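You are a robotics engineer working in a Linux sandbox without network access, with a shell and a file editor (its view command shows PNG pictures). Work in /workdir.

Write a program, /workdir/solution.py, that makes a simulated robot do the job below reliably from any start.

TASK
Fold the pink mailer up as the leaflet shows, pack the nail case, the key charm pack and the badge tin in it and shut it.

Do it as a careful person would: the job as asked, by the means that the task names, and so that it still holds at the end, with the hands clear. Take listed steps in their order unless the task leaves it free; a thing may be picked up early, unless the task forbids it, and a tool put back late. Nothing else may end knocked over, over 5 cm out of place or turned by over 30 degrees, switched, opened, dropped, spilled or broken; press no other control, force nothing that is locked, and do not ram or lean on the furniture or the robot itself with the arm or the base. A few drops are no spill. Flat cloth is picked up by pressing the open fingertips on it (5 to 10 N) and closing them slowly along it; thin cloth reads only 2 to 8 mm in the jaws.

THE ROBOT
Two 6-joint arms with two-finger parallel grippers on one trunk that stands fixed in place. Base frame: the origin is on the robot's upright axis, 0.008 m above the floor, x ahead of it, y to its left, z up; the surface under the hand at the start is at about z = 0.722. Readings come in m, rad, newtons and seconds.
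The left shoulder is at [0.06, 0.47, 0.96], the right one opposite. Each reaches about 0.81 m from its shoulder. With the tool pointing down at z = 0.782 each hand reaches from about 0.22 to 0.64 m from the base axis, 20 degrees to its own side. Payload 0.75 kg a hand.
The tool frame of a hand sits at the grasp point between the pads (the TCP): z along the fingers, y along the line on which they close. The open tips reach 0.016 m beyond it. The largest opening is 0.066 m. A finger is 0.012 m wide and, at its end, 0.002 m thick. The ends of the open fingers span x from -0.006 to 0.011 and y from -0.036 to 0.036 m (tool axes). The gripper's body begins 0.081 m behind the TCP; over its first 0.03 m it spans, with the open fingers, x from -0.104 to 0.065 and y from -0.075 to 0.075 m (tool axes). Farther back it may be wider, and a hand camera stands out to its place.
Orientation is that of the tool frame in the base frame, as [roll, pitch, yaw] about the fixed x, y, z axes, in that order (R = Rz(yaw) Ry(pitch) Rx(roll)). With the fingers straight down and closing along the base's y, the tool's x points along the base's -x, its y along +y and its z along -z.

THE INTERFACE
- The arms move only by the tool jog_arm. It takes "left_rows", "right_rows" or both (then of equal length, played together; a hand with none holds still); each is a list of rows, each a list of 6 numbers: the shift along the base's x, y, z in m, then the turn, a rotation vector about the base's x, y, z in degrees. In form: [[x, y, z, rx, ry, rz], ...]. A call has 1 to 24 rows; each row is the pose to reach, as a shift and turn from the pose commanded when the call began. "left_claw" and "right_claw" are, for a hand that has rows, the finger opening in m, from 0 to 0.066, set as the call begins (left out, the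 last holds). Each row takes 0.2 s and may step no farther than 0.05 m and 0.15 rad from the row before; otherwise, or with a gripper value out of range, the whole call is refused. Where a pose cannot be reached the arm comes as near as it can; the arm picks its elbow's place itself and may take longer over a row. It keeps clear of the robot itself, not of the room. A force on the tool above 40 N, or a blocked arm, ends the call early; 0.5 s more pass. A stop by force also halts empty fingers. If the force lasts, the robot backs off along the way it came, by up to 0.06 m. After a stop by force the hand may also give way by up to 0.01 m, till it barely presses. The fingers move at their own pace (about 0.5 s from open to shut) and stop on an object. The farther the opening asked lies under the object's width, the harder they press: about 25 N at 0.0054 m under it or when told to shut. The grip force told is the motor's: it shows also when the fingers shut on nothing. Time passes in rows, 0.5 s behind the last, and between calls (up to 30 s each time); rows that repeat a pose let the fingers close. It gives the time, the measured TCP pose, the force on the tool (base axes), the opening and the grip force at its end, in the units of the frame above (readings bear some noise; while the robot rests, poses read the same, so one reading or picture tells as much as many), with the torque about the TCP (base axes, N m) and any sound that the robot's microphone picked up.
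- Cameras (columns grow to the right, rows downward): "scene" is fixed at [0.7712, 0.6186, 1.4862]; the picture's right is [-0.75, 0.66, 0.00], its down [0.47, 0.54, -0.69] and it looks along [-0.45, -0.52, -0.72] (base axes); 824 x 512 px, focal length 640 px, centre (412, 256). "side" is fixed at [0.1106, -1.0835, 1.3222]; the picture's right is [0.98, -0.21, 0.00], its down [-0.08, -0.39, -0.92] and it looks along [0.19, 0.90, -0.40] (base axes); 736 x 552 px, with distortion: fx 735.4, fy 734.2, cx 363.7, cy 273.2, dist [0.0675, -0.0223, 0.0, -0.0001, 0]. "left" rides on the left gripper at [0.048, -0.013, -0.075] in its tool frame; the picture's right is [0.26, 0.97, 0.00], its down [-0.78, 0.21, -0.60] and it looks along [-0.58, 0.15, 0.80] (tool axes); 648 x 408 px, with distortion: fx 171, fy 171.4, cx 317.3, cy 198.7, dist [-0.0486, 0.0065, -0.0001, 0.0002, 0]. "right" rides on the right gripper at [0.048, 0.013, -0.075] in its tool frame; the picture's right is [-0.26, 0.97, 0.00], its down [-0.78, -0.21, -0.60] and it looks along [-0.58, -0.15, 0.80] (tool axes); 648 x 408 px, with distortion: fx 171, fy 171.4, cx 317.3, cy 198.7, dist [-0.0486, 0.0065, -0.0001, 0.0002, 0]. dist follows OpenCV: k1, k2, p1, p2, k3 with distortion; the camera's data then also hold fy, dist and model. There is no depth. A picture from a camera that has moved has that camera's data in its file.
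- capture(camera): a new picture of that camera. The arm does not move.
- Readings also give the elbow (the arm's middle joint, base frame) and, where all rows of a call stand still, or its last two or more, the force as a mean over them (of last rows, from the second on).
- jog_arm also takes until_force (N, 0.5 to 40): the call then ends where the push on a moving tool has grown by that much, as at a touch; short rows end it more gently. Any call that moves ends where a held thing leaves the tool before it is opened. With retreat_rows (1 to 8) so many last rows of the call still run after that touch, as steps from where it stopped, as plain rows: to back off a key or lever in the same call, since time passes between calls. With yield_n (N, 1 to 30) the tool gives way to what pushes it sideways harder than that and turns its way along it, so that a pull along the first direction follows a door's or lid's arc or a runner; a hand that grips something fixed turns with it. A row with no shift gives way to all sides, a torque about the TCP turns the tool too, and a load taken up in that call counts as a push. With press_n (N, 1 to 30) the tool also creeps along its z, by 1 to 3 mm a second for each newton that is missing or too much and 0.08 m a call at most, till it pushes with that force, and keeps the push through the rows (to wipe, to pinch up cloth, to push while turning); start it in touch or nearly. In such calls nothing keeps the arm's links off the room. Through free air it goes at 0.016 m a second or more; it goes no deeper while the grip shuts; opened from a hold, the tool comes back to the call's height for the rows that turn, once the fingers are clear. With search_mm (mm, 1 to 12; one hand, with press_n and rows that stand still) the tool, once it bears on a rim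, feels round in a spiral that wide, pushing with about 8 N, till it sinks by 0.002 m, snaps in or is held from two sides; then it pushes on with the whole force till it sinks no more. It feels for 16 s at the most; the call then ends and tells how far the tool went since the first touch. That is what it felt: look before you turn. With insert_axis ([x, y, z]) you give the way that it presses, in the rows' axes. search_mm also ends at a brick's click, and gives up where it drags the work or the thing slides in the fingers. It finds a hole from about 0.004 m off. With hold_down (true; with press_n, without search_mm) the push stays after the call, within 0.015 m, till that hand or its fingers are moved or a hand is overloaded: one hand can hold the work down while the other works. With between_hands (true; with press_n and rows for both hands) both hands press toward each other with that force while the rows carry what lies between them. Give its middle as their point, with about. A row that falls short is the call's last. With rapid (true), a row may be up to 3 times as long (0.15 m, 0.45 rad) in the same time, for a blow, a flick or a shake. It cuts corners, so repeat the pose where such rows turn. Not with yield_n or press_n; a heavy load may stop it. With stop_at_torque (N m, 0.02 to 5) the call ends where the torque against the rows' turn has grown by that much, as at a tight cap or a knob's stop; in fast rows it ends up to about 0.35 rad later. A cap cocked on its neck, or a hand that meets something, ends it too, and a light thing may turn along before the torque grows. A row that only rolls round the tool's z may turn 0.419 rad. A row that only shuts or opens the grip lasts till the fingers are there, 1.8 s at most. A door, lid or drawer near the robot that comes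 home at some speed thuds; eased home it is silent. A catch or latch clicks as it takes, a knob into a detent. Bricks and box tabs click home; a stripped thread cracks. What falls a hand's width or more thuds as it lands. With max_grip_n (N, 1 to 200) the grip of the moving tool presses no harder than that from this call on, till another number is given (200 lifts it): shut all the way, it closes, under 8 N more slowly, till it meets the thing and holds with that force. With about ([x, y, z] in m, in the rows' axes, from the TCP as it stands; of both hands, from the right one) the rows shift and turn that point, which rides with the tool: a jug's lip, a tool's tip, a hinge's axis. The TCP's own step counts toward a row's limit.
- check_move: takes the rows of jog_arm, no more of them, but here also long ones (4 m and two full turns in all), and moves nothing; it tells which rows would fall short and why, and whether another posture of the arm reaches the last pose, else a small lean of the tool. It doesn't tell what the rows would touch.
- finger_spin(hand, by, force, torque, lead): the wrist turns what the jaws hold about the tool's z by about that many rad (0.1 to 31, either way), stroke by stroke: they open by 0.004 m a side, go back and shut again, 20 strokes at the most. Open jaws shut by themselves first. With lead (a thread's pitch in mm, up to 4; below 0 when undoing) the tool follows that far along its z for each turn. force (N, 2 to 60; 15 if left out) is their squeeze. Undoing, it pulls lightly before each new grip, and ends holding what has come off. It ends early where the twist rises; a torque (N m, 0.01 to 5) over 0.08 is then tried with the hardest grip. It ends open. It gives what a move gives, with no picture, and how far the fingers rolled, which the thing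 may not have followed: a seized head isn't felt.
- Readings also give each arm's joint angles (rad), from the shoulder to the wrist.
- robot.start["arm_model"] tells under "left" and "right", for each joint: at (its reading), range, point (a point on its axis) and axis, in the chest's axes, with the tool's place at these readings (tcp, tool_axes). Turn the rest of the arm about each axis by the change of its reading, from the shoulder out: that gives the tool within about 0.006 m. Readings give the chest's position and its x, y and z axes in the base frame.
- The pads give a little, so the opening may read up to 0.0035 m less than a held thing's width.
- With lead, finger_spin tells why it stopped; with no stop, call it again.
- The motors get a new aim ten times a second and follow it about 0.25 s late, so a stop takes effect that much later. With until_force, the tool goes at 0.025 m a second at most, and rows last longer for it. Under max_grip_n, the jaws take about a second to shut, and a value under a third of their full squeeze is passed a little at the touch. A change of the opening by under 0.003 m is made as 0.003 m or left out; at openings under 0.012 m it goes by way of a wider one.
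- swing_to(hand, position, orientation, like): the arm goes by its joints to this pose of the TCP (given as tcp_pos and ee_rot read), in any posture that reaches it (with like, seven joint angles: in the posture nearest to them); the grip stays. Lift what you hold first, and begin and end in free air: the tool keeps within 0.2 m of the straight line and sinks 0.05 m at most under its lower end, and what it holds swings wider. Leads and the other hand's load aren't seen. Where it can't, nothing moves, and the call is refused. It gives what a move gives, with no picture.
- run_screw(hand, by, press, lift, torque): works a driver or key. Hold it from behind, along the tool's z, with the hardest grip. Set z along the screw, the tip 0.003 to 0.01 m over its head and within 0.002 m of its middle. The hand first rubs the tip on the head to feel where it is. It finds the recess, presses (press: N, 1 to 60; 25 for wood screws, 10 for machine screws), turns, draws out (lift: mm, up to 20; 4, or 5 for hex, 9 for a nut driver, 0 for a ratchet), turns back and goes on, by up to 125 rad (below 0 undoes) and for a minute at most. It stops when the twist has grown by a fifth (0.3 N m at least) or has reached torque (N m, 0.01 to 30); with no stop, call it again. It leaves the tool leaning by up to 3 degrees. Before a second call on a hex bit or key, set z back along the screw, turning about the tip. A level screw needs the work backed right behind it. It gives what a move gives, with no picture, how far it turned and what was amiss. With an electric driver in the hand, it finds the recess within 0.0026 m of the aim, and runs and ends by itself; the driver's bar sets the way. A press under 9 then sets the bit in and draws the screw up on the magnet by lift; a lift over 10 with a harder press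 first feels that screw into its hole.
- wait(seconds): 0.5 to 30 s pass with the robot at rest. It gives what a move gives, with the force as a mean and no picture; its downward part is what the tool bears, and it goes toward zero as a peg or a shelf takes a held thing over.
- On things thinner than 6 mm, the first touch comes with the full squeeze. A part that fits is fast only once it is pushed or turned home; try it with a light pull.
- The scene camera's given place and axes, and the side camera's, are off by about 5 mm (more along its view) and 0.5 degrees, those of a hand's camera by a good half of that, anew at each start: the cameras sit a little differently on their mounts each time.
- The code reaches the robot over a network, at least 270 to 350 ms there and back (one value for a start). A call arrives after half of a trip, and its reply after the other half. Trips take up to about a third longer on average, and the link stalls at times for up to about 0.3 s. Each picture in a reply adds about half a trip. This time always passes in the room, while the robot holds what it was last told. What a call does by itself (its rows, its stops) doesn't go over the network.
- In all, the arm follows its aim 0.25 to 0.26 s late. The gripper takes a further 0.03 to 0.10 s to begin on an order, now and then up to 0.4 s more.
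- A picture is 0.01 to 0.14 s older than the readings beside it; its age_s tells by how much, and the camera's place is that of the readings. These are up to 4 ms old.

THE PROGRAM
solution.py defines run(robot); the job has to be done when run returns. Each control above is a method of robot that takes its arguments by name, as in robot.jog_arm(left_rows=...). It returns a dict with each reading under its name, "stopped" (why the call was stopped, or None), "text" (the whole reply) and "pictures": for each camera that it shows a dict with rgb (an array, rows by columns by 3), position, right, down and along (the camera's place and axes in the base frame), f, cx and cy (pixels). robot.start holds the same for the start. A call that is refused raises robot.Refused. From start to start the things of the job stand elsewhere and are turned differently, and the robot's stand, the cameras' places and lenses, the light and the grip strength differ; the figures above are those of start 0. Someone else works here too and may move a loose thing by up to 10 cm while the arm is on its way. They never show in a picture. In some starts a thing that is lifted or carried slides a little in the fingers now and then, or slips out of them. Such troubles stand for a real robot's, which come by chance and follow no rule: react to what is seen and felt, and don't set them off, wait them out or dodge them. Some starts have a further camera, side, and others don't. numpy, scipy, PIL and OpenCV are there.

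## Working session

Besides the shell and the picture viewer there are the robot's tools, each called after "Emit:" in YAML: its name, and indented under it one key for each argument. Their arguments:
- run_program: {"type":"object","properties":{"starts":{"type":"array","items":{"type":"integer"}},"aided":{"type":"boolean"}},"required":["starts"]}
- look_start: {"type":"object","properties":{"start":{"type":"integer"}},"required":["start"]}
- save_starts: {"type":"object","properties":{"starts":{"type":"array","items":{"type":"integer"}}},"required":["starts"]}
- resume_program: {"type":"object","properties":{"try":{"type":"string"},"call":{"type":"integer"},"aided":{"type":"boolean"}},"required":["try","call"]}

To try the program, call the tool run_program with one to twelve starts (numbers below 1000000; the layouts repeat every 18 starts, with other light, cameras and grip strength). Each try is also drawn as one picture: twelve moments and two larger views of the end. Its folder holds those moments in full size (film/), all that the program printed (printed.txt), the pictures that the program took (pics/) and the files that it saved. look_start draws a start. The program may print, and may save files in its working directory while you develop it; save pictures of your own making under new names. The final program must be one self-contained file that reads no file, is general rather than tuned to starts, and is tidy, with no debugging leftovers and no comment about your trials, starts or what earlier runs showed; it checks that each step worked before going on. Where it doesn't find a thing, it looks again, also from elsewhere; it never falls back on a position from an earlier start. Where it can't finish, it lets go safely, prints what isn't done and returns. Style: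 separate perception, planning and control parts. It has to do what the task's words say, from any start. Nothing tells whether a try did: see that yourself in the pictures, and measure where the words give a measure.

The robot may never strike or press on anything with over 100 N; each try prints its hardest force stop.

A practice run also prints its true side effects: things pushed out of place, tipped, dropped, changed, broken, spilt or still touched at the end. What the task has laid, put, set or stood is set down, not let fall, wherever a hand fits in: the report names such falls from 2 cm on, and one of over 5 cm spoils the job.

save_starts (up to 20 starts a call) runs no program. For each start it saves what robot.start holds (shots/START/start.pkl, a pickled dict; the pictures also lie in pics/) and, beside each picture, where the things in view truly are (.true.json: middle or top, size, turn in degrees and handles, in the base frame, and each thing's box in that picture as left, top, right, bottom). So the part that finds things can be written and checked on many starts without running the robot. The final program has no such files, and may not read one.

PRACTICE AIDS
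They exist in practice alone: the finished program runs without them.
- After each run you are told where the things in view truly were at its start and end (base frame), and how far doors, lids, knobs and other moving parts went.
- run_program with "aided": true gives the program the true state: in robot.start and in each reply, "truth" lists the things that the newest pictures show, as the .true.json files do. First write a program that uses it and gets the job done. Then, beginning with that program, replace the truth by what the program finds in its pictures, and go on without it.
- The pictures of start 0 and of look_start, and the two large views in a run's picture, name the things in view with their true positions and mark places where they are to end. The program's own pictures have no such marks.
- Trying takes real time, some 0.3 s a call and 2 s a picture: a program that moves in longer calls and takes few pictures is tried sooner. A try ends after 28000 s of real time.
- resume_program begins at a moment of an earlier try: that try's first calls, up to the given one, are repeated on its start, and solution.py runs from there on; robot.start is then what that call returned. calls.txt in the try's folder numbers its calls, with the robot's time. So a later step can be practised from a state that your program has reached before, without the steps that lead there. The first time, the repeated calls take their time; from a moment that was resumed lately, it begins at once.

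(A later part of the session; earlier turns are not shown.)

```bash
cd /workdir && cat dev/build.sh dev/devlib.py dev/e12.py dev/o dev/ed.py dev/mont.py; echo ----; cat dev/tr.py
```

```text
#!/bin/bash
# build.sh [experiment.py [checkpoint.pkl]]
cd /workdir
cat src/*.py > solution.py
if [ -n "$1" ]; then cat dev/devlib.py $1 >> solution.py; fi
if [ -n "$2" ]; then echo "STATE='$(base64 -w0 $2)'" >> solution.py; fi
python3 -m py_compile solution.py

# ---------------- development aids ----------------
import pickle, os, traceback
np.set_printoptions(precision=1,suppress=True,linewidth=170)
_out=None
def print(*a):
    global _out
    if _out is None: _out=open('out.txt','w')
    _out.write(' '.join(' '.join(map(str,a)).split(' ')).replace('   ',' ').replace('  ',' ')+'\n'); _out.flush()
class Spy:
    def __init__(s,robot):
        s.robot=robot; s.start=robot.start; s.Refused=robot.Refused; s.log=[('start',{},robot.start)]; s.T={}; s.n=0; s.take(robot.start)
    def take(s,r):
        s.fresh={t['name']:t for t in r.get('truth',[])}; s.T.update(s.fresh)
    def __getattr__(s,k):
        def f(**kw):
            r=getattr(s.robot,k)(**kw); s.n+=1; s.log.append((k,kw,r)); s.take(r)
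            extra=[l for l in r['text'].split('\n') if not l.startswith(('time_s','left_','right_','chest','left joints','right joints','stops so','taken'))]
            if extra: print('NOTE',s.n,extra)
            if k=='capture': cv2.imwrite(f"c{s.n:03d}_{kw['camera']}.png",r['pictures'][kw['camera']]['rgb'][...,::-1])
            return r
        return f
    def save(s): pickle.dump(s.log,open('log.pkl','wb'))
    def frame(s):
        m=s.T['pink mailer']; return Frame(np.r_[m['centre'][:2],m['foot_top_z'][0]],m['yaw']+90)
    def angles(s):
        m=s.T.get('pink mailer',{})
        return f"{m.get('centre')} y{m.get('yaw',0)+90} t{m.get('tilt')} "+' '.join(''.join(w[0] for w in n.split()[2:])+('=' if n in s.fresh else '~')+f"{t['now']:.0f}" for n,t in sorted(s.T.items()) if 'now' in t and abs(t['now'])>0.5)
def checkpoint(spy,rig,tag,**k):
    st=dict(arms={h:dict(vars(a)) for h,a in rig.arms.items()},T=spy.T,n=spy.n,**k)
    pickle.dump(st,open(f'ck_{tag}.pkl','wb')); print('CHECKPOINT',tag,'call',spy.n)
def restore(spy,rig):
    import base64
    st=pickle.loads(base64.b64decode(STATE))
    for h in HANDS: vars(rig[h]).update(st['arms'][h])
    spy.T=st['T']; spy.n=st['n']
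    return st
def run(robot):
    spy=Spy(robot)
    try: main(spy)
    except Exception: print(traceback.format_exc())
    finally: spy.save()
CAL=[((60,40,130),(0,0,0)),((130,110,100),(-35,-10,0)),((40,60,100),(-45,0,40)),((60,160,120),(0,20,70)),((60,30,120),(-20,-15,-50)),((80,200,90),(10,-10,30))]
def devcal(spy,rig):
    F=spy.frame()
    for h in HANDS: rig.anchor(h)
    park={h:(np.array([0.33,SIDE[h]*0.36,0.98]),DOWN) for h in HANDS}
    rig.move(park,0.22)
    fits=[];mounts={}
    for h,s in SIDE.items():
        for (u,v,z),(a,b,c) in CAL:
            try: rig.move({h:(F.origin+np.array([u,v*s,z])*MM,rx(a*s)@ry(b)@rz(c*s)@DOWN)},0.22,dwell=2)
            except Trouble as e: print(e); continue
            view=rig.look(h); m=fit_mount(view,rig[h].width); mounts[h]=max(m,mounts.get(h,m),key=lambda e:e[2]); H,n=fit_camera_to_blank(view,F); fits.append((view,H))
        rig.move({h:park[h]},0.22)
    x,F2,err=solve_calibration(fits,mounts,F)
    for h,c in zip(HANDS,x): rig[h].offset,rig[h].mount=c
    print('cal',err,[(m[0][:3]*1000,m[2]) for m in mounts.values()],x[:,1,:3].ravel()*1000)
    return F2
class DJ(Job):
    """job with truth for places; logs at marks"""
    quiet=('pry ','load');cams=('scene',);old={}
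    def state(s):
        spy=s.rig.robot;m=spy.T['pink mailer'];now={n:t['now'] for n,t in spy.T.items() if 'now' in t}
        ch=' '.join((''.join(w[0] for w in n.split()[2:]))+f'={a:.0f}' for n,a in sorted(now.items()) if abs(a-s.old.get(n,0))>1.5);s.old={n:a if abs(a-s.old.get(n,0))>1.5 else s.old.get(n,0) for n,a in now.items()}
        return f"({m['centre'][0]*1000:.0f},{m['centre'][1]*1000:.0f},{m['yaw']+90:.0f}{' tilt%d'%m['tilt'] if m['tilt'] else ''}){'' if 'pink mailer' in spy.fresh else '?'} {ch}"
    def mark(s,l):
        spy=s.rig.robot
        if l.startswith(s.quiet):
            s.trail=getattr(s,'trail','')+f"{l[4:].replace(' ','')}:{'q%.0f/w%.1f'%max((b.squeeze,b.width) for b in s.rig.arms.values() if b.push.any())} ";return
        if getattr(s,'trail',''): print('  ',s.trail);s.trail=''
        for c in s.cams:
            if c in HANDS or c in s.fixed: spy.capture(camera=c)
        print(spy.n,l,f"t{s.rig.reply['time_s']:.0f}",s.state(),'|',*[f"{h[0]} w{a.width:.0f} q{a.squeeze:.0f} F{np.int32(a.force)} e{np.int32(np.round((a.pose[0]-a.aimed[0])*1000))}" for h,a in s.rig.arms.items() if np.linalg.norm(s.frame.local(a.pose[0]))<265])
    def seen(s,tag,r):
        spy=s.rig.robot;T=truefolds(spy.fresh);F=spy.frame();return f"{spy.n} {tag} {r and np.round(r,2).tolist()} d{(s.frame.origin-F.origin)*1000} {s.frame.heading-F.heading:.1f} "+' '.join(f"{''.join(w[0] for w in n.split())}:{s.folds[n]:.0f}/{a:.0f}" for n,a in T.items() if abs(s.folds[n]-a)>4)
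    def survey(s,*a,**k):
        r=Job.survey(s,*a,**k);print(s.seen('survey',r),s.state());return r
    def trim(s,*a,**k):
        r=Job.trim(s,*a,**k);print(s.seen('trim',r));return r
    def ck(s,tag): checkpoint(s.rig.robot,s.rig,tag,F=(s.frame.origin,s.frame.heading),job={k:v for k,v in vars(s).items() if k in('folds','fixed','pink','old')},holds={h:(a.frame.origin,a.frame.heading) for h,a in s.holds.items()})
def truefolds(T):
    return {n[12:].replace('lid wing','wing').replace('wall top','top').replace(' wall','').replace(' flap',''):t['now'] for n,t in T.items() if 'now' in t}
def begin(spy,cls=None):
    rig=Rig(spy);j=(cls or DJ)(rig)
    if 'STATE' in globals(): st=restore(spy,rig);j.frame=Frame(*st['F']);vars(j).update(st['job']);j.holds={h:Side(Frame(*f),h) for h,f in st.get('holds',{}).items()}
    else: j.fixed=[c for c in spy.start['pictures'] if c not in HANDS];j.frame=devcal(spy,rig);j.ck('cal')
    j.pink=j.pink or {h:np.array([.39,0]) for h in HANDS};j.folds={**dict.fromkeys(CREASES,0.),**j.folds}
    return j
def main(spy):
    j=begin(spy); j.leave('left',up=60)
    j.hold_front_wall('left'); j.survey('right'); j.ck('held')
    for w in('front','back'): j.fold_ear('right',w)
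    j.ck('ears')
    j.curl_side('right'); j.ck('curl')
    j.lock_side('right'); j.ck('lock')
#!/bin/bash
cd /workdir; n=$(ls runs | tail -1 | cut -c1-3); for d in runs/${n}_*; do echo "== $d"; cat $d/out.txt | cut -c1-${1:-220}; done
def sub(f,a,b,n=1):
    import glob
    f=(glob.glob(f'/workdir/src/{f}*')+[f])[0]
    s=open(f).read(); assert a in s,(f,a); open(f,'w').write(s.replace(a,b) if n==0 else s.replace(a,b,n))
def put(f,text,after=None):
    """replace (or add) whole defs, given with their indentation"""
    import re,glob
    f=(glob.glob(f'/workdir/src/{f}*')+[f])[0]
    text=text.strip('\n')+'\n';ind=re.match(' *',text).group()
    s=open(f).read()
    def span(name):
        m=re.search(rf'^{ind}(def|class) {name}\b.*\n((({ind} .*)|)\n)*',s,re.M)
        return m and (m.start(),m.start()+len(m.group().rstrip('\n'))+1)
    for part in re.split(rf'^(?={ind}(?:def|class) )',text,flags=re.M)[1:]:
        name=re.match(r' *\w+ (\w+)',part).group(1);part=part.rstrip('\n')+'\n';sp=span(name);gap='\n' if ind else '\n\n'
        if sp: s=s[:sp[0]]+part+s[sp[1]:]
        else:
            e=span(after)[1] if after else len(s.rstrip('\n'))+1
            s=s[:e]+gap+part+s[e:]
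        after=name
    open(f,'w').write(s)
def drop(f,*names):
    import re,glob
    f=(glob.glob(f'/workdir/src/{f}*')+[f])[0];s=open(f).read()
    for name in names:
        s,n=re.subn(rf'^( *)(def|class) {name}\b.*\n(((\1 .*)|)\n)*','',s,count=1,flags=re.M);assert n,name
    open(f,'w').write(s)
import sys,glob,cv2,numpy as np
def montage(ims,cols,out,labels=None):
    h=max(i.shape[0] for i in ims);w=max(i.shape[1] for i in ims)
    M=np.zeros((h*((len(ims)+cols-1)//cols),w*cols,3),np.uint8)
    for k,i in enumerate(ims):
        y,x=k//cols*h,k%cols*w
        M[y:y+i.shape[0],x:x+i.shape[1]]=i
        if labels: cv2.putText(M,labels[k],(x+3,y+14),0,0.5,(0,255,255),1,cv2.LINE_AA)
    cv2.imwrite(out,M)
if __name__=='__main__':
    cols=int(sys.argv[1]);sc=float(sys.argv[2]);fs=sys.argv[3:]
    crop=None
    if ',' in fs[0]: crop=list(map(int,fs[0].split(',')));fs=fs[1:]
    ims=[cv2.imread(f) for f in fs]
    if crop: ims=[i[crop[1]:crop[3],crop[0]:crop[2]] for i in ims]
    ims=[cv2.resize(i,None,fx=sc,fy=sc,interpolation=cv2.INTER_AREA if sc<1 else cv2.INTER_CUBIC) for i in ims]
    montage(ims,cols,'/workdir/view/a.png',[f.split('/')[-3][-9:]+' '+f.split('/')[-1][:-4] for f in fs])
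----
# tr.py rundir ck hand from to [part] : tip places in the mailer frame
exec(open('/workdir/dev/pre.py').read())
d,ck,h,a,b=sys.argv[1:6];st=pickle.load(open(ck if '/' in ck else f'{d}/ck_{ck}.pkl','rb'));log=pickle.load(open(d+'/log.pkl','rb'));F=Frame(*st['F'])
n0=st['n'] if '/' in ck else 0
arm=Arm(h,log[0][2] if 'left_tcp_pos' in log[0][2] else [l[2] for l in log if 'left_tcp_pos' in l[2]][0]);arm.offset=st['arms'][h]['offset']
for i in range(int(a),int(b)+1):
    k,kw,r=log[i-n0]
    if k=='capture': continue
    T={t['name']:t for t in r.get('truth',[])};m=T.get('pink mailer',{})
    arm.read(r);print(i,F.local(arm.pose[0]),np.int32(arm.force),f'w{arm.width:.1f} q{arm.squeeze:.1f} dip{arm.pose[1][2,1]*arm.width:.1f}',m.get('centre'),m.get('yaw'),m.get('tilt'),[T.get('pink mailer '+n,{}).get('now') for n in sys.argv[6:]])
```

View /workdir/start0/pics/000_scene.png

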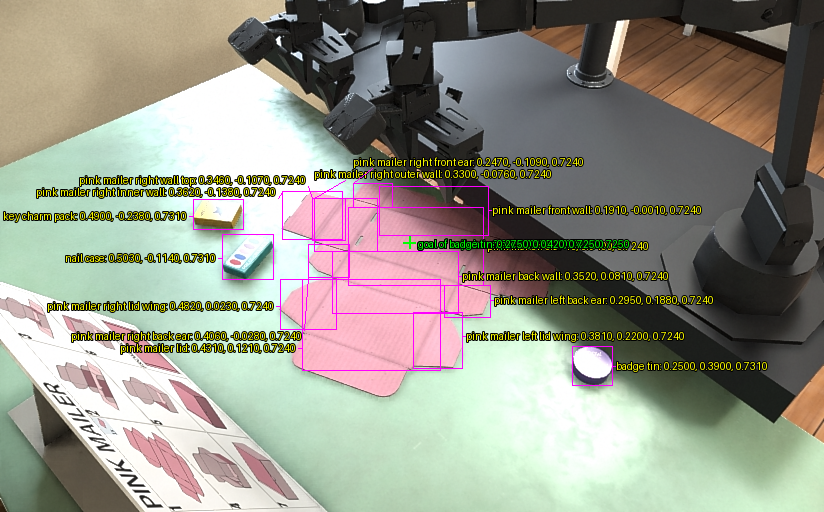

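```bash
cd /workdir && dev/build.sh dev/e12.py runs/025_start8/ck_held.pkl && cat runs/026_start8/out.txt | cut -c1-200
```

```text
196 survey [187.0, 0.91] d[-6.2 -3.1 -0. ] -1.0 (415,7,-2) 
CHECKPOINT held call 196
199 front ear begun t382 (415,7,-2) fw=83 rfe=30 | l w66 q0 F[ 10 -16 18] e[0 1 2] r w0 q26 F[-11 -10 3] e[-3 1 -1]
201 front ear pushed t384 (416,7,-2) fw=69 rfe=143 | l w66 q0 F[ 11 -16 19] e[0 1 2] r w0 q26 F[ -9 -12 4] e[ 0 -2 0]
204 survey [212.0, 0.92] d[-7.9 -3.3 -0. ] -0.6 rfe:20/76 (416,7,-2) rfe=76
207 back ear begun t396 (416,7,-2) bw=87 rbe=12 | l w66 q0 F[ 10 -14 20] e[0 1 2] r w0 q26 F[ 16 5 -10] e[2 0 1]
209 back ear pushed t399 (415,7,-2) bw=67 rbe=135 | l w66 q0 F[ 10 -14 20] e[0 1 2] r w0 q26 F[-9 -8 7] e[-1 1 1]
212 survey [232.0, 0.87] d[-6.3 -4.3 -0. ] -0.8 rfe:21/76 rbe:35/71 (415,7,-2) rbe=71
CHECKPOINT ears call 212
216 side gripped t414 (415,8,-2) riw=22 | l w66 q0 F[ 9 -13 18] e[0 1 2] r w7 q33 F[-9 -6 9] e[ 0 2 -1]
218 side lifted t419 (415,7,-2) rbe=88 rfe=88 riw=7 row=87 rwt=-2 | l w66 q0 F[ 8 -12 20] e[-1 1 2] r w2 q33 F[-11 -17 0] e[ 0 -3 0]
223 survey [197.0, 0.8] d[-7.9 -6.3 -0. ] -1.3 rfe:23/76 (415,8,-2) rbe=71 rfe=76 riw=18 row=44 rwt=1
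CHECKPOINT curl call 223
226 side (68, 68) t437 (414,8,-2) rbe=88 rfe=88 riw=22 row=86 rwt=4 | l w66 q0 F[ 7 -12 19] e[-1 1 2] r w63 q0 F[-12 -8 6] e[ 0 -1 1]
228 side (91, 80) t440 (414,8,-2) rbe=111 rfe=112 riw=42 row=98 rwt=25 | l w66 q0 F[ 8 -12 20] e[-1 1 2] r w60 q0 F[-1 -4 -4] e[ 2 -2 1]
230 side (91, 100) t442 (414,8,-2) fw=67 riw=57 rwt=34 | l w66 q0 F[ 9 -11 19] e[-1 2 2] r w55 q0 F[-2 -3 -3] e[ 2 -1 2]
232 side (91, 118) t444 (414,8,-2) rbe=108 rfe=108 riw=76 row=96 rwt=31 | l w66 q0 F[ 9 -12 19] e[-1 2 2] r w48 q1 F[ -9 -12 7] e[3 3 7]
NOTE 233 ['stopped in row 1 (right hand): the held thing left the tool; the commanded pose is now the measured one']
Traceback (most recent call last):
 File "solution.py", line 1124, in run
 try: main(spy)
  ~~~~^^^^^
 File "solution.py", line 1180, in main
 j.lock_side('right'); j.ck('lock')
 ~~~~~~~~~~~^^^^^^^^^
 File "solution.py", line 1082, in lock_side
 roll((91, angle))
 ~~~~^^^^^^^^^^^^^
 File "solution.py", line 1075, in roll
 rig.move({hand: list(poses)}, 0.06, claws={hand: max(0, widths[-1] - squeeze)}, **options)
 ~~~~~~~~^^^^^^^^^^^^^^^^^^^^^^^^^^^^^^^^^^^^^^^^^^^^^^^^^^^^^^^^^^^^^^^^^^^^^^^^^^^^^^^^^^
 File "solution.py", line 420, in move
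 raise (Slipped if "left the tool" in why else Trouble)(why)
<run_path>.Slipped: stopped in row 1 (right hand): the held thing left the tool; the commanded pose is now the measured one
```

Emit:
resume_program:
  try: "025_start8"
  call: 188
  aided: true

```text
start 8: the program ran to its end; ended at 466 s after 57 calls; force stops 0; side effects: order box front is still touched; order box right side is still touched; order box right inner is still touched; picture: runs/027_start8/film.png
truly, at the start (base frame, m): pink mailer middle [0.322, 0.01, 0.737], turned -88.0 degrees; nail case middle [0.356, -0.318, 0.744], turned 114.0 degrees; pink mailer inside top [0.326, 0.01, 0.739], turned -88.0 degrees; key charm pack middle [0.466, -0.349, 0.745], turned 92.0 degrees; badge tin middle [0.431, 0.263, 0.745], turned 9.0 degrees; pink mailer right inner wall middle [0.33, -0.189, 0.737], turned to 0.0 degrees (shut 90.0, open 0.0); pink mailer right wall top middle [0.328, -0.155, 0.737], turned to 0.0 degrees (shut 90.0, open 0.0); pink mailer right outer wall middle [0.327, -0.12, 0.737], turned to -0.0 degrees (shut 90.0, open 0.0); pink mailer front wall middle [0.232, 0.006, 0.737], turned to -0.0 degrees (shut 90.0, open 0.0); pink mailer right front ear middle [0.238, -0.115, 0.737], turned to -0.0 degrees (shut 90.0, open 0.0); pink mailer left front ear middle [0.228, 0.127, 0.737], turned to -0.0 degrees (shut 90.0, open 0.0); pink mailer left outer wall middle [0.316, 0.14, 0.737], turned to -0.0 degrees (shut 90.0, open 0.0); pink mailer right back ear middle [0.416, -0.108, 0.737], turned to 0.0 degrees (shut 90.0, open 0.0); pink mailer left wall top middle [0.315, 0.175, 0.737], turned to 0.0 degrees (shut 90.0, open 0.0); pink mailer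 back wall middle [0.412, 0.014, 0.737], turned to -0.0 degrees (shut 90.0, open 0.0); pink mailer left back ear middle [0.406, 0.135, 0.737], turned to 0.0 degrees (shut 90.0, open 0.0)
truly, at the end (base frame, m): pink mailer middle [0.414, 0.006, 0.737], turned -93.0 degrees; nail case middle [0.356, -0.318, 0.744], turned 114.0 degrees; pink mailer inside top [0.418, 0.006, 0.739], turned -93.0 degrees; key charm pack middle [0.466, -0.349, 0.745], turned 92.0 degrees; badge tin middle [0.438, 0.272, 0.745], turned 14.0 degrees; pink mailer right wall top middle [0.409, -0.091, 0.804], turned to 19.7 degrees (shut 90.0, open 0.0); pink mailer right inner wall middle [0.41, -0.067, 0.786], turned to 112.6 degrees (shut 90.0, open 0.0); pink mailer right outer wall middle [0.409, -0.092, 0.769], turned to 89.6 degrees (shut 90.0, open 0.0); pink mailer right front ear middle [0.376, -0.087, 0.768], turned to 89.5 degrees (shut 90.0, open 0.0); pink mailer right back ear middle [0.453, -0.091, 0.774], turned to 89.4 degrees (shut 90.0, open 0.0); pink mailer front wall middle [0.355, 0.009, 0.769], turned to 89.6 degrees (shut 90.0, open 0.0); pink mailer left front ear middle [0.36, 0.13, 0.767], turned to -2.5 degrees (shut 90.0, open 0.0); pink mailer left outer wall middle [0.42, 0.136, 0.738], turned to 0.4 degrees (shut 90.0, open 0.0); pink mailer back wall middle [0.483, 0.003, 0.767], turned to 71.4 degrees (shut 90.0, open 0.0); pink mailer right lid wing middle [0.506, -0.109, 0.852], turned to 0.2 degrees (shut 90.0, open 0.0); pink mailer left wall top middle [0.422, 0.171, 0.738], turned to -0.2 degrees (shut 90.0, open 0.0)
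truly, parts that move: pink mailer right inner wall turns from 90 (shut) to 0 (open) degrees: 0 at the start, 0 to 112.6 on the way, 112.6 at the end; pink mailer right wall top turns from 90 (shut) to 0 (open) degrees: 0 at the start, -2.5 to 19.7 on the way, 19.7 at the end; pink mailer right outer wall turns from 90 (shut) to 0 (open) degrees: -0 at the start, -0 to 90.4 on the way, 89.6 at the end; pink mailer front wall turns from 90 (shut) to 0 (open) degrees: -0 at the start, -0 to 89.6 on the way, 89.6 at the end; pink mailer right front ear turns from 90 (shut) to 0 (open) degrees: -0 at the start, -2.5 to 147.3 on the way, 89.5 at the end; pink mailer left front ear turns from 90 (shut) to 0 (open) degrees: -0 at the start, -2.5 to -0 on the way, -2.5 at the end; pink mailer left outer wall turns from 90 (shut) to 0 (open) degrees: -0 at the start, -0 to 0.5 on the way, 0.4 at the end; pink mailer right back ear turns from 90 (shut) to 0 (open) degrees: 0 at the start, -9 to 133 on the way, 89.4 at the end
```

```bash
cd /workdir && dev/o 200
```

```text
== runs/027_start8
195 front held t376 (414,8,-2) fw=81 | l w2 q33 F[ 1 -2 9] e[-1 1 1]
197 survey [195.0, 0.95] d[-6.1 -3.1 -0. ] -1.3 (414,8,-2) 
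CHECKPOINT held call 197
200 front ear pushed t386 (415,9,-2) rfe=147 | l w2 q33 F[ 2 -3 10] e[-1 1 1] r w0 q24 F[-10 -15 3] e[-1 -3 1]
203 survey [195.0, 0.92] d[-7.1 -3.8 -0. ] -0.7 rfe:70/78 (415,9,-2) rfe=78
206 back ear pushed t400 (415,8,-2) bw=69 rbe=133 | l w2 q34 F[ 2 -3 10] e[-1 1 1] r w0 q26 F[-9 -8 7] e[0 1 1]
210 back righted t407 (415,9,-2 tilt3) bw=87 fw=84 rbe=70 | l w2 q33 F[ 1 -3 11] e[-1 1 1] r w0 q26 F[ 22 8 -12] e[ 2 0 -2]
214 survey [199.0, 0.94] d[-6.7 -5. -0. ] -0.9 rfe:70/78 (415,9,-2) bw=81 fw=81
CHECKPOINT ears call 214
218 side gripped t424 (415,9,-2) riw=23 | l w2 q33 F[ 2 -3 10] e[-1 1 0] r w7 q33 F[-10 -6 9] e[2 2 0]
220 side lifted t429 (415,9,-2 tilt1) rbe=88 rfe=89 riw=7 row=87 rwt=-2 | l w2 q33 F[ 2 -3 12] e[-1 2 0] r w2 q33 F[-11 -17 -1] e[ 1 -2 1]
226 survey [181.0, 0.82] d[ -6.1 -12.5 -0. ] -1.4 b:76/72 rfe:70/85 (415,9,-2) bw=72 fw=89 rbe=70 rfe=85 riw=18 row=44 rwt=1
CHECKPOINT curl call 226
229 side (86, 32) t449 (415,9,-2) bw=70 rbe=87 rfe=89 riw=23 row=84 rwt=4 | l w2 q33 F[-9 9 10] e[-1 1 1] r w66 q0 F[-10 -9 5] e[ 0 -1 0]
231 side (88, 80) t451 (415,9,-2) rbe=92 riw=50 row=90 rwt=17 | l w2 q33 F[-9 10 10] e[-1 1 1] r w58 q0 F[-1 -3 -4] e[1 2 5]
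233 side (90, 100) t453 (415,9,-2) riw=80 | l w2 q33 F[-9 9 10] e[0 1 1] r w53 q0 F[-1 -2 -4] e[1 1 3]
235 side (90, 118) t455 (415,9,-2) rbe=89 riw=102 row=89 | l w2 q33 F[-9 9 9] e[0 1 1] r w46 q1 F[ -8 -10 6] e[1 3 3]
237 side (90, 134) t457 (415,9,-2) riw=111 rwt=15 | l w2 q33 F[-9 8 10] e[0 1 1] r w39 q1 F[ -9 -10 7] e[2 6 7]
239 side (90, 148) t460 (415,9,-2) | l w2 q33 F[-10 10 9] e[0 1 1] r w34 q20 F[-9 -8 8] e[ 2 10 11]
241 side (90, 160) t462 (415,8,-2) riw=112 rwt=18 | l w2 q33 F[-9 7 9] e[0 1 1] r w33 q29 F[-7 -5 7] e[ 2 13 14]
243 side (90, 170) t463 (414,7,-3) | l w2 q33 F[-9 8 8] e[-1 0 1] r w32 q27 F[-6 -3 9] e[ 2 15 15]
245 side (90, 180) t465 (414,6,-3) bw=71 rwt=20 | l w2 q33 F[-8 5 8] e[-1 0 1] r w31 q30 F[-6 -2 9] e[ 1 17 16]
CHECKPOINT lock call 245
```

```bash
cd /workdir && python3 dev/mont.py 3 1.3 250,60,600,330 runs/027_start8/c2{29,31,35,37,39,45}_scene.png
```

```text
(no output)
```

View /workdir/view/a.png

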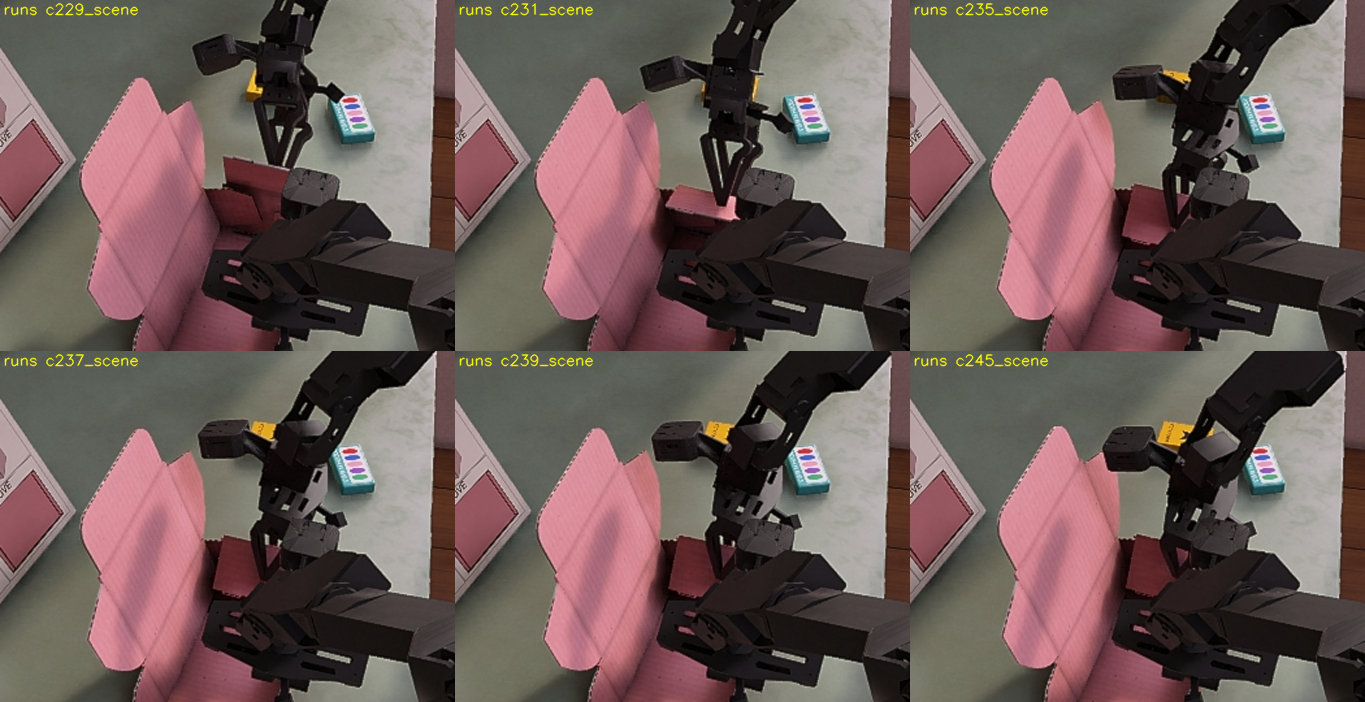

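```bash
cd /workdir
cat dev/sim.py dev/pf.py dev/pre.py; cat dev/s1.py | head -40
```

```text
# own rough surrogate (measured geometry) for choreography / collision checks
exec(open('/workdir/dev/pre.py').read())
import mujoco
from scipy.spatial import ConvexHull
SAG[:]=0;FRICTION[:]=0;FRICTION_BY_LOAD[:]=0
TZ=.725
def box(x,y,z): return [(a,b,c) for a in x for b in y for c in z]
class Sim:
    class Refused(Exception): pass
    def __init__(s,at=(.38,0,0),rest={},mu_f=1.3,mu_c=.5,kk=.9,items=[]):
        s.mesh={};J=lambda v:' '.join(f'{x:.6g}' for x in np.ravel(v))
        def geom(name,pts,extra):
            s.mesh[name]=np.array(pts,float)*MM;return f'<geom name="{name}" type="mesh" mesh="{name}" {extra}/>'
        def panel(n,pp):
            par,pt,ax,out=PANELS[n]
            g=geom(n,[(u-pt[0],v-pt[1],z) for u,v in out for z in(-1.5,1.5)],f'density="170" friction="{mu_c}"')
            j=f'<joint name="{n}" axis="{ax[0]} {ax[1]} 0" range="-1 3.1" damping="0.001" armature="2e-5"/>' if par else '<freejoint/>'
            pos=f'pos="{J(np.r_[np.subtract(pt,pp),0]*MM)}"' if par else f'pos="{at[0]} {at[1]} {TZ+.0015}" euler="0 0 {np.radians(at[2])}"'
            return f'<body name="{n}" {pos}>{j}{g}'+''.join(panel(c,pt) for c in PANELS if PANELS[c][0]==n)+'</body>'
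        def arm(h):
            b=2 if h=='left' else 4;e=f'contype="{b}" conaffinity="{7-b}" mass="0.08" condim="4" friction="{mu_f} .01"'
            def link(i,pos,ax): return f'<body pos="{J(pos)}" gravcomp="1"><joint name="{h}{i}" axis="{ax}" damping="{STIFFNESS[i]*.08}" armature=".03"/><inertial pos="0 0 0" mass=".1" diaginertia="1e-3 1e-3 1e-3"/>'
            x=link(0,shoulder(h),'0 0 1')+link(1,[0]*3,'0 1 0')+link(2,(UPPER_ARM[0],0,.3),'0 1 0')+geom(h+' forearm',box((-22,22),(-25,25),(0,300)),e)+link(3,[0]*3,'0 0 1')+link(4,(0,0,.3),'0 1 0')+link(5,(0,0,WRIST_TO_TCP),'0 0 1')
            c=-13*SIDE[h]
            for n,p in dict(rail=box((-25,25),(-75,75),(-81,-105)),cam=box((45,65),(c-12,c+12),(-72,-100))+box((25,),(c,),(-90,)),bracket=box((-104,),(-22,22),(-98,))+box((-114,),(-22,22),(-120,))+box((-70,-25),(-22,22),(-118,-138)),motor=box((-27,27),(-35,35),(-105,-215))).items(): x+=geom(f'{h} {n}',p,e)
            for k,g in enumerate((1,-1)):
                x+=f'<body gravcomp="1"><joint name="{h}f{k}" type="slide" axis="0 {g} 0" range="0 .033" damping="150" armature=".3"/>'+geom(f'{h} finger{k}',box((-2,8.7),(0,2*g),(16,))+box((-25,29),(5*g,28*g),(-45,)),e)+geom(f'{h} root{k}',box((-22,22),(5*g,28*g),(-45,))+box((-22,22),(5*g,42*g),(-81,)),e)+'</body>'
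            return x+'</body>'*6
        w=panel('base',0)+arm('left')+arm('right')+geom('platform',box((-100,150),(-600,600),(780,833)),'')
        for k,(p,sz) in enumerate(items): w+=f'<body pos="{J(p)}"><freejoint/>'+geom(f'item{k}',box(*[(-a/2,a/2) for a in sz]),'mass=".04"')+'</body>'
        act=''.join(f'<position joint="{h}{i}" kp="{STIFFNESS[i]}"/>' for h in HANDS for i in range(6))+''.join(f'<position joint="{h}f0" kp="18000" forcerange="-50 50"/>' for h in HANDS)
        xml=f'<mujoco><compiler angle="radian"/><option timestep="0.001" integrator="implicitfast" cone="elliptic" impratio="10" noslip_iterations="3"><flag multiccd="enable"/></option><default><geom solref=".003 1" solimp=".95 .97 .001"/></default><asset>'+''.join(f'<mesh name="{n}" vertex="{J(p)}"/>' for n,p in s.mesh.items())+f'</asset><worldbody><geom name="table" type="plane" size="2 2 1" pos="0 0 {TZ}" friction="{mu_c}"/>{w}</worldbody><equality>'+''.join(f'<joint joint1="{h}f0" joint2="{h}f1" solref=".003 1"/>' for h in HANDS)+''.join(f'<joint joint1="{h} {n}" polycoef="1.5708 0 0 0 0" active="false" solref=".003 1"/>' for h in HANDS for n in('outer','top','inner'))+f'</equality><actuator>{act}</actuator></mujoco>'
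        s.m=m=mujoco.MjModel.from_xml_string(xml);s.d=d=mujoco.MjData(m)
        s.names=list(PANELS)[1:];s.adr=np.array([m.joint(n).qposadr[0] for n in s.names])
        for n in s.names:
            o=np.array(PANELS[n][3])@np.abs(PANELS[n][2]);m.joint(n).stiffness[0]=kk*np.ptp(o)*MM
            m.qpos_spring[m.joint(n).qposadr]=d.joint(n).qpos[:]=np.radians(rest.get(n,0))
        s.cmd={};s.jid=np.array([m.joint(n).id for n in s.names]);s.k0=m.jnt_stiffness[s.jid].copy();s.top=np.where(d.qpos[s.adr]>0,d.qpos[s.adr]/.55+.14,0);m.dof_frictionloss[m.jnt_dofadr[s.jid]]=s.k0*.02
        for k,h in enumerate(HANDS):
            s.cmd[h]=(np.array([.33,SIDE[h]*.33,.98]),DOWN);d.ctrl[6*k:6*k+6]=q=inverse(h,*s.cmd[h]);d.ctrl[12+k]=.033
            for i in range(6): d.joint(f'{h}{i}').qpos[0]=q[i]
            for i in range(2): d.joint(f'{h}f{i}').qpos[0]=.033
        s.hits={};s.shots=[];s.n=0;s.step();s.start=s.reply()
    def step(s):
        m,d=s.m,s.d;mujoco.mj_step(m,d,20);a=d.qpos[s.adr];r=m.qpos_spring[s.adr]
        s.top=np.maximum(s.top,a);soft=.17+.83*np.exp(-s.top/.3);m.jnt_stiffness[s.jid]=s.k0*soft
        m.qpos_spring[s.adr]=np.maximum(0,.55*(s.top-.14)-.02/soft)
        for k,h in enumerate(HANDS):
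            if all(abs(d.joint(f'{h} {n}').qpos[0]-1.57)<t for n,t in(('outer',.12),('top',.6),('inner',.6))) and d.joint(h+' top').qpos[0]+d.joint(h+' inner').qpos[0]>3.08: d.eq_active[2+3*k:5+3*k]=1
        f=np.zeros(6)
        for i,(g1,g2) in enumerate(zip(d.contact.geom1,d.contact.geom2)):
            if max(m.geom_contype[g1],m.geom_contype[g2])>1:
                mujoco.mj_contactForce(m,d,i,f);k=(g1,g2);s.hits[k]=max(s.hits.get(k,0),f[0])
    def reply(s):
        r=dict(stopped=None,text='',time_s=s.d.time)
        for k,h in enumerate(HANDS):
            q=np.array([s.d.joint(f'{h}{i}').qpos[0] for i in range(6)]);p,R=forward(h,q)
            r.update({h+'_joint angles':np.insert(q,2,0),h+'_tcp_pos':p,h+'_ee_rot':Rotation.from_matrix(R).as_euler('xyz'),h+'_grip_width':2*s.d.joint(h+'f0').qpos[0],h+'_finger_force':abs(s.d.actuator_force[12+k])/2.2,h+'_ft_force':-np.linalg.lstsq(jacobian(h,q).T,s.d.actuator_force[6*k:6*k+6],rcond=None)[0][:3]})
        return r
    def jog_arm(s,**kw):
        s.n+=1;c0=dict(s.cmd);d=s.d
        for k,h in enumerate(HANDS):
            if h+'_claw' in kw: d.ctrl[12+k]=kw[h+'_claw']/2 if kw[h+'_claw']>0 else -.003
            if h+'_rows' in kw and 'max_grip_n' in kw: g=2*min(25,kw['max_grip_n']);s.m.actuator_forcerange[12+k]=(-g,g)
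        for i in range(len(kw.get('left_rows') or kw['right_rows'])):
            a=d.ctrl.copy();b=a.copy()
            for k,h in enumerate(HANDS):
                if h+'_rows' in kw:
                    row=np.array(kw[h+'_rows'][i]);s.cmd[h]=(c0[h][0]+row[:3],exp_rot(np.radians(row[3:]))@c0[h][1]);b[6*k:6*k+6]=inverse(h,*s.cmd[h],np.sign(a[6*k+4]))
            for t in range(1,11): d.ctrl[:]=a+(b-a)*t/10;s.step()
        return s.wait(.6)
    def swing_to(s,hand,position,orientation,like=None):
        k=HANDS.index(hand);a=s.d.ctrl.copy();b=a.copy();s.cmd[hand]=(np.array(position),Rotation.from_euler('xyz',orientation).as_matrix())
        b[6*k:6*k+6]=inverse(hand,*s.cmd[hand],np.sign(like[5] if like else a[6*k+4]))
        for t in range(1,101): s.d.ctrl[:]=a+(b-a)*t/100;s.step()
        return s.wait(.6)
    def wait(s,seconds):
        for _ in range(int(seconds*50)): s.step()
        return s.reply()
    def frame(s):
        b=s.d.body('base');return Frame(np.r_[b.xpos[:2],TZ],np.degrees(np.arctan2(b.xmat[3],b.xmat[0])))
    def folds(s): return dict(zip(s.names,np.degrees(s.d.qpos[s.adr])))
    def say(s,tag='',shot=False):
        F=s.frame();ab=lambda n:''.join(w[0] for w in n.split()) if ' ' in n else n
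        nm=lambda g:s.m.geom(g).name.replace('left ','L').replace('right ','R').replace('finger','f')
        print(f'{tag} t{s.d.time:.0f} ({F.origin[0]*1000:.0f},{F.origin[1]*1000:.0f},{F.heading:.0f}) tilt{np.degrees(np.arccos(min(1,s.d.body("base").xmat[8]))):.0f}',*[f'{ab(n)}={a:.0f}' for n,a in s.folds().items() if abs(a-getattr(s,'old',{}).get(n,0))>1.5],'|',*[f'{nm(a)}/{nm(b)}:{f:.0f}' for (a,b),f in s.hits.items() if f>.2]);s.hits={};s.old=s.folds()
        if shot: s.shot(tag)
    def shot(s,tag,views=((-90,12),(180,35))):
        for az,el in views:
            R=(rz(az)@ry(-el))[:,[1,2,0]];c=s.frame().origin+[0,0,.08];im=np.full((250,320,3),235,np.uint8);Z=np.full((250,320),-9.);yy,xx=np.mgrid[:250,:320]
            for n,p in s.mesh.items():
                if n=='platform' and abs(az)>120: continue
                b=s.m.geom(n).bodyid[0];P=(p@s.d.xmat[b].reshape(3,3).T+s.d.xpos[b]-c)@R*[600,-600,1]+[160,140,0];H=ConvexHull(p)
                for t,e in zip(H.simplices,H.equations):
                    nn=e[:3]@s.d.xmat[b].reshape(3,3).T@R
                    if nn[2]<.02: continue
                    k=cv2.fillConvexPoly(np.zeros((250,320),np.uint8),np.int32(P[t,:2]*16),1,shift=4)>0;co=np.linalg.lstsq(np.c_[P[t,:2],[1]*3],P[t,2],rcond=None)[0];z=np.minimum(co[0]*xx+co[1]*yy+co[2],P[t,2].max());k&=z>Z;Z[k]=z[k]
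                    col=np.array(((190,150,255),(150,190,255),(230,150,220))[list(PANELS).index(n)%3] if n in PANELS else (130,100,70) if 'left' in n else (70,120,70));im[k]=col*(.65+.35*nn@unit(np.array([.4,.7,.6])))
            cv2.putText(im,tag,(3,12),0,.45,(0,0,0));s.shots.append(im)
    def save(s): montage(s.shots,4,'/workdir/view/a.png')
# pf.py eN.py "x,y,heading" "{folds}" [show marks] : dry run in the surrogate, prints only trouble and the last state
exec(open('/workdir/dev/s1.py').read())
import io,contextlib
exec(open(sys.argv[1]).read())
SJ.ck=lambda s,t:None
def f(j):
    global begin
    begin=lambda spy:j
    main(None);j.rig.robot.old={};j.rig.robot.say('END')
b=io.StringIO()
with contextlib.redirect_stdout(b): go(Sim(eval(sys.argv[2]),eval(sys.argv[3])),f,sys.argv[4:])
open('/tmp/pf.txt','w').write(b.getvalue());print(*b.getvalue().split('\n')[-3:],sep='\n')
import sys,pickle,glob,json,time,numpy as np
exec(''.join(open(f).read() for f in sorted(glob.glob('/workdir/src/*.py'))))
np.set_printoptions(precision=1,suppress=True,linewidth=170)
sys.path.insert(0,'/workdir/dev')
from mont import montage
def logviews(d,names=HANDS):
    log=pickle.load(open(d+'/log.pkl','rb'));last=log[0][2]
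    for i,(k,kw,r) in enumerate(log):
        if k!='capture': last=r;continue
        h=kw['camera']
        if h in names:
            v=View(r['pictures'][h],h);v.n=i;v.truth=r.get('truth')
            if h in HANDS: a=Arm(h,last);v.ride(a);v.width=a.width
            yield v
def draw(v,F,folds,col=(0,255,255),im=None):
    im=v.rgb[...,::-1].copy() if im is None else im;r,t=stacked_frames(folds)
    for p in v.project(F.world(np.einsum('nij,nj->ni',r[RIM_PANELS],RIM_POINTS)+t[RIM_PANELS])):
        if np.isfinite(p).all() and 0<=p[0]<im.shape[1]-1 and 0<=p[1]<im.shape[0]-1: im[int(p[1]+.5),int(p[0]+.5)]=col
    return im
def calviews(d,st,names=HANDS):
    for v in logviews(d,names):
        if v.name in HANDS:
            a=st['arms'][v.name];v.place,v.axes=v.carried(a['offset'],a['mount']);p,R=forward(v.name,v.q+a['offset']);v.tip=p+R@TIP
        yield v
def short(folds,lim=1.5): return ' '.join((''.join(w[0] for w in n.split()) if ' ' in n else n)+f'={a:.0f}' for n,a in folds.items() if abs(a)>lim)
exec(open('/workdir/dev/sim.py').read())
class SJ(Job):
    show=();quiet=('pry ','load')
    def mark(s,l):
        if not l.startswith(s.quiet): s.rig.robot.say(l+''.join(f' e{h[0]}{np.int32((a.pose[0]-a.aimed[0])*1000)}' for h,a in s.rig.arms.items() if gap(a.pose,a.aimed)[0]>.003),l in s.show)
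    def locate(s,*a,**k): s.frame=s.rig.robot.frame();s.folds=s.rig.robot.folds()
    trim=locate
    def survey(s,hand,*a,**k): s.rig.travel({hand:s.rest_pose(hand)},{hand:OPEN});s.locate()
_j=Arm.joints
def joints(s,p):
    r=_j(s,p)
    if r is None:
        q=inverse(s.hand,p[0]-p[1]@TIP,p[1],s.bent);joints.bad=None if q is None else np.degrees(q)
    return r
Arm.joints=joints;joints.bad=0
def go(sim,fn,show=()):
    j=SJ(Rig(sim));j.locate();j.show=show
    try: fn(j)
    except Trouble as e:
        import traceback;print('TROUBLE',e,joints.bad,[f'{f.name}:{f.lineno}' for f in traceback.extract_tb(e.__traceback__)][1:]);sim.say('end',1)
    if sim.shots: sim.save()
    return j
```

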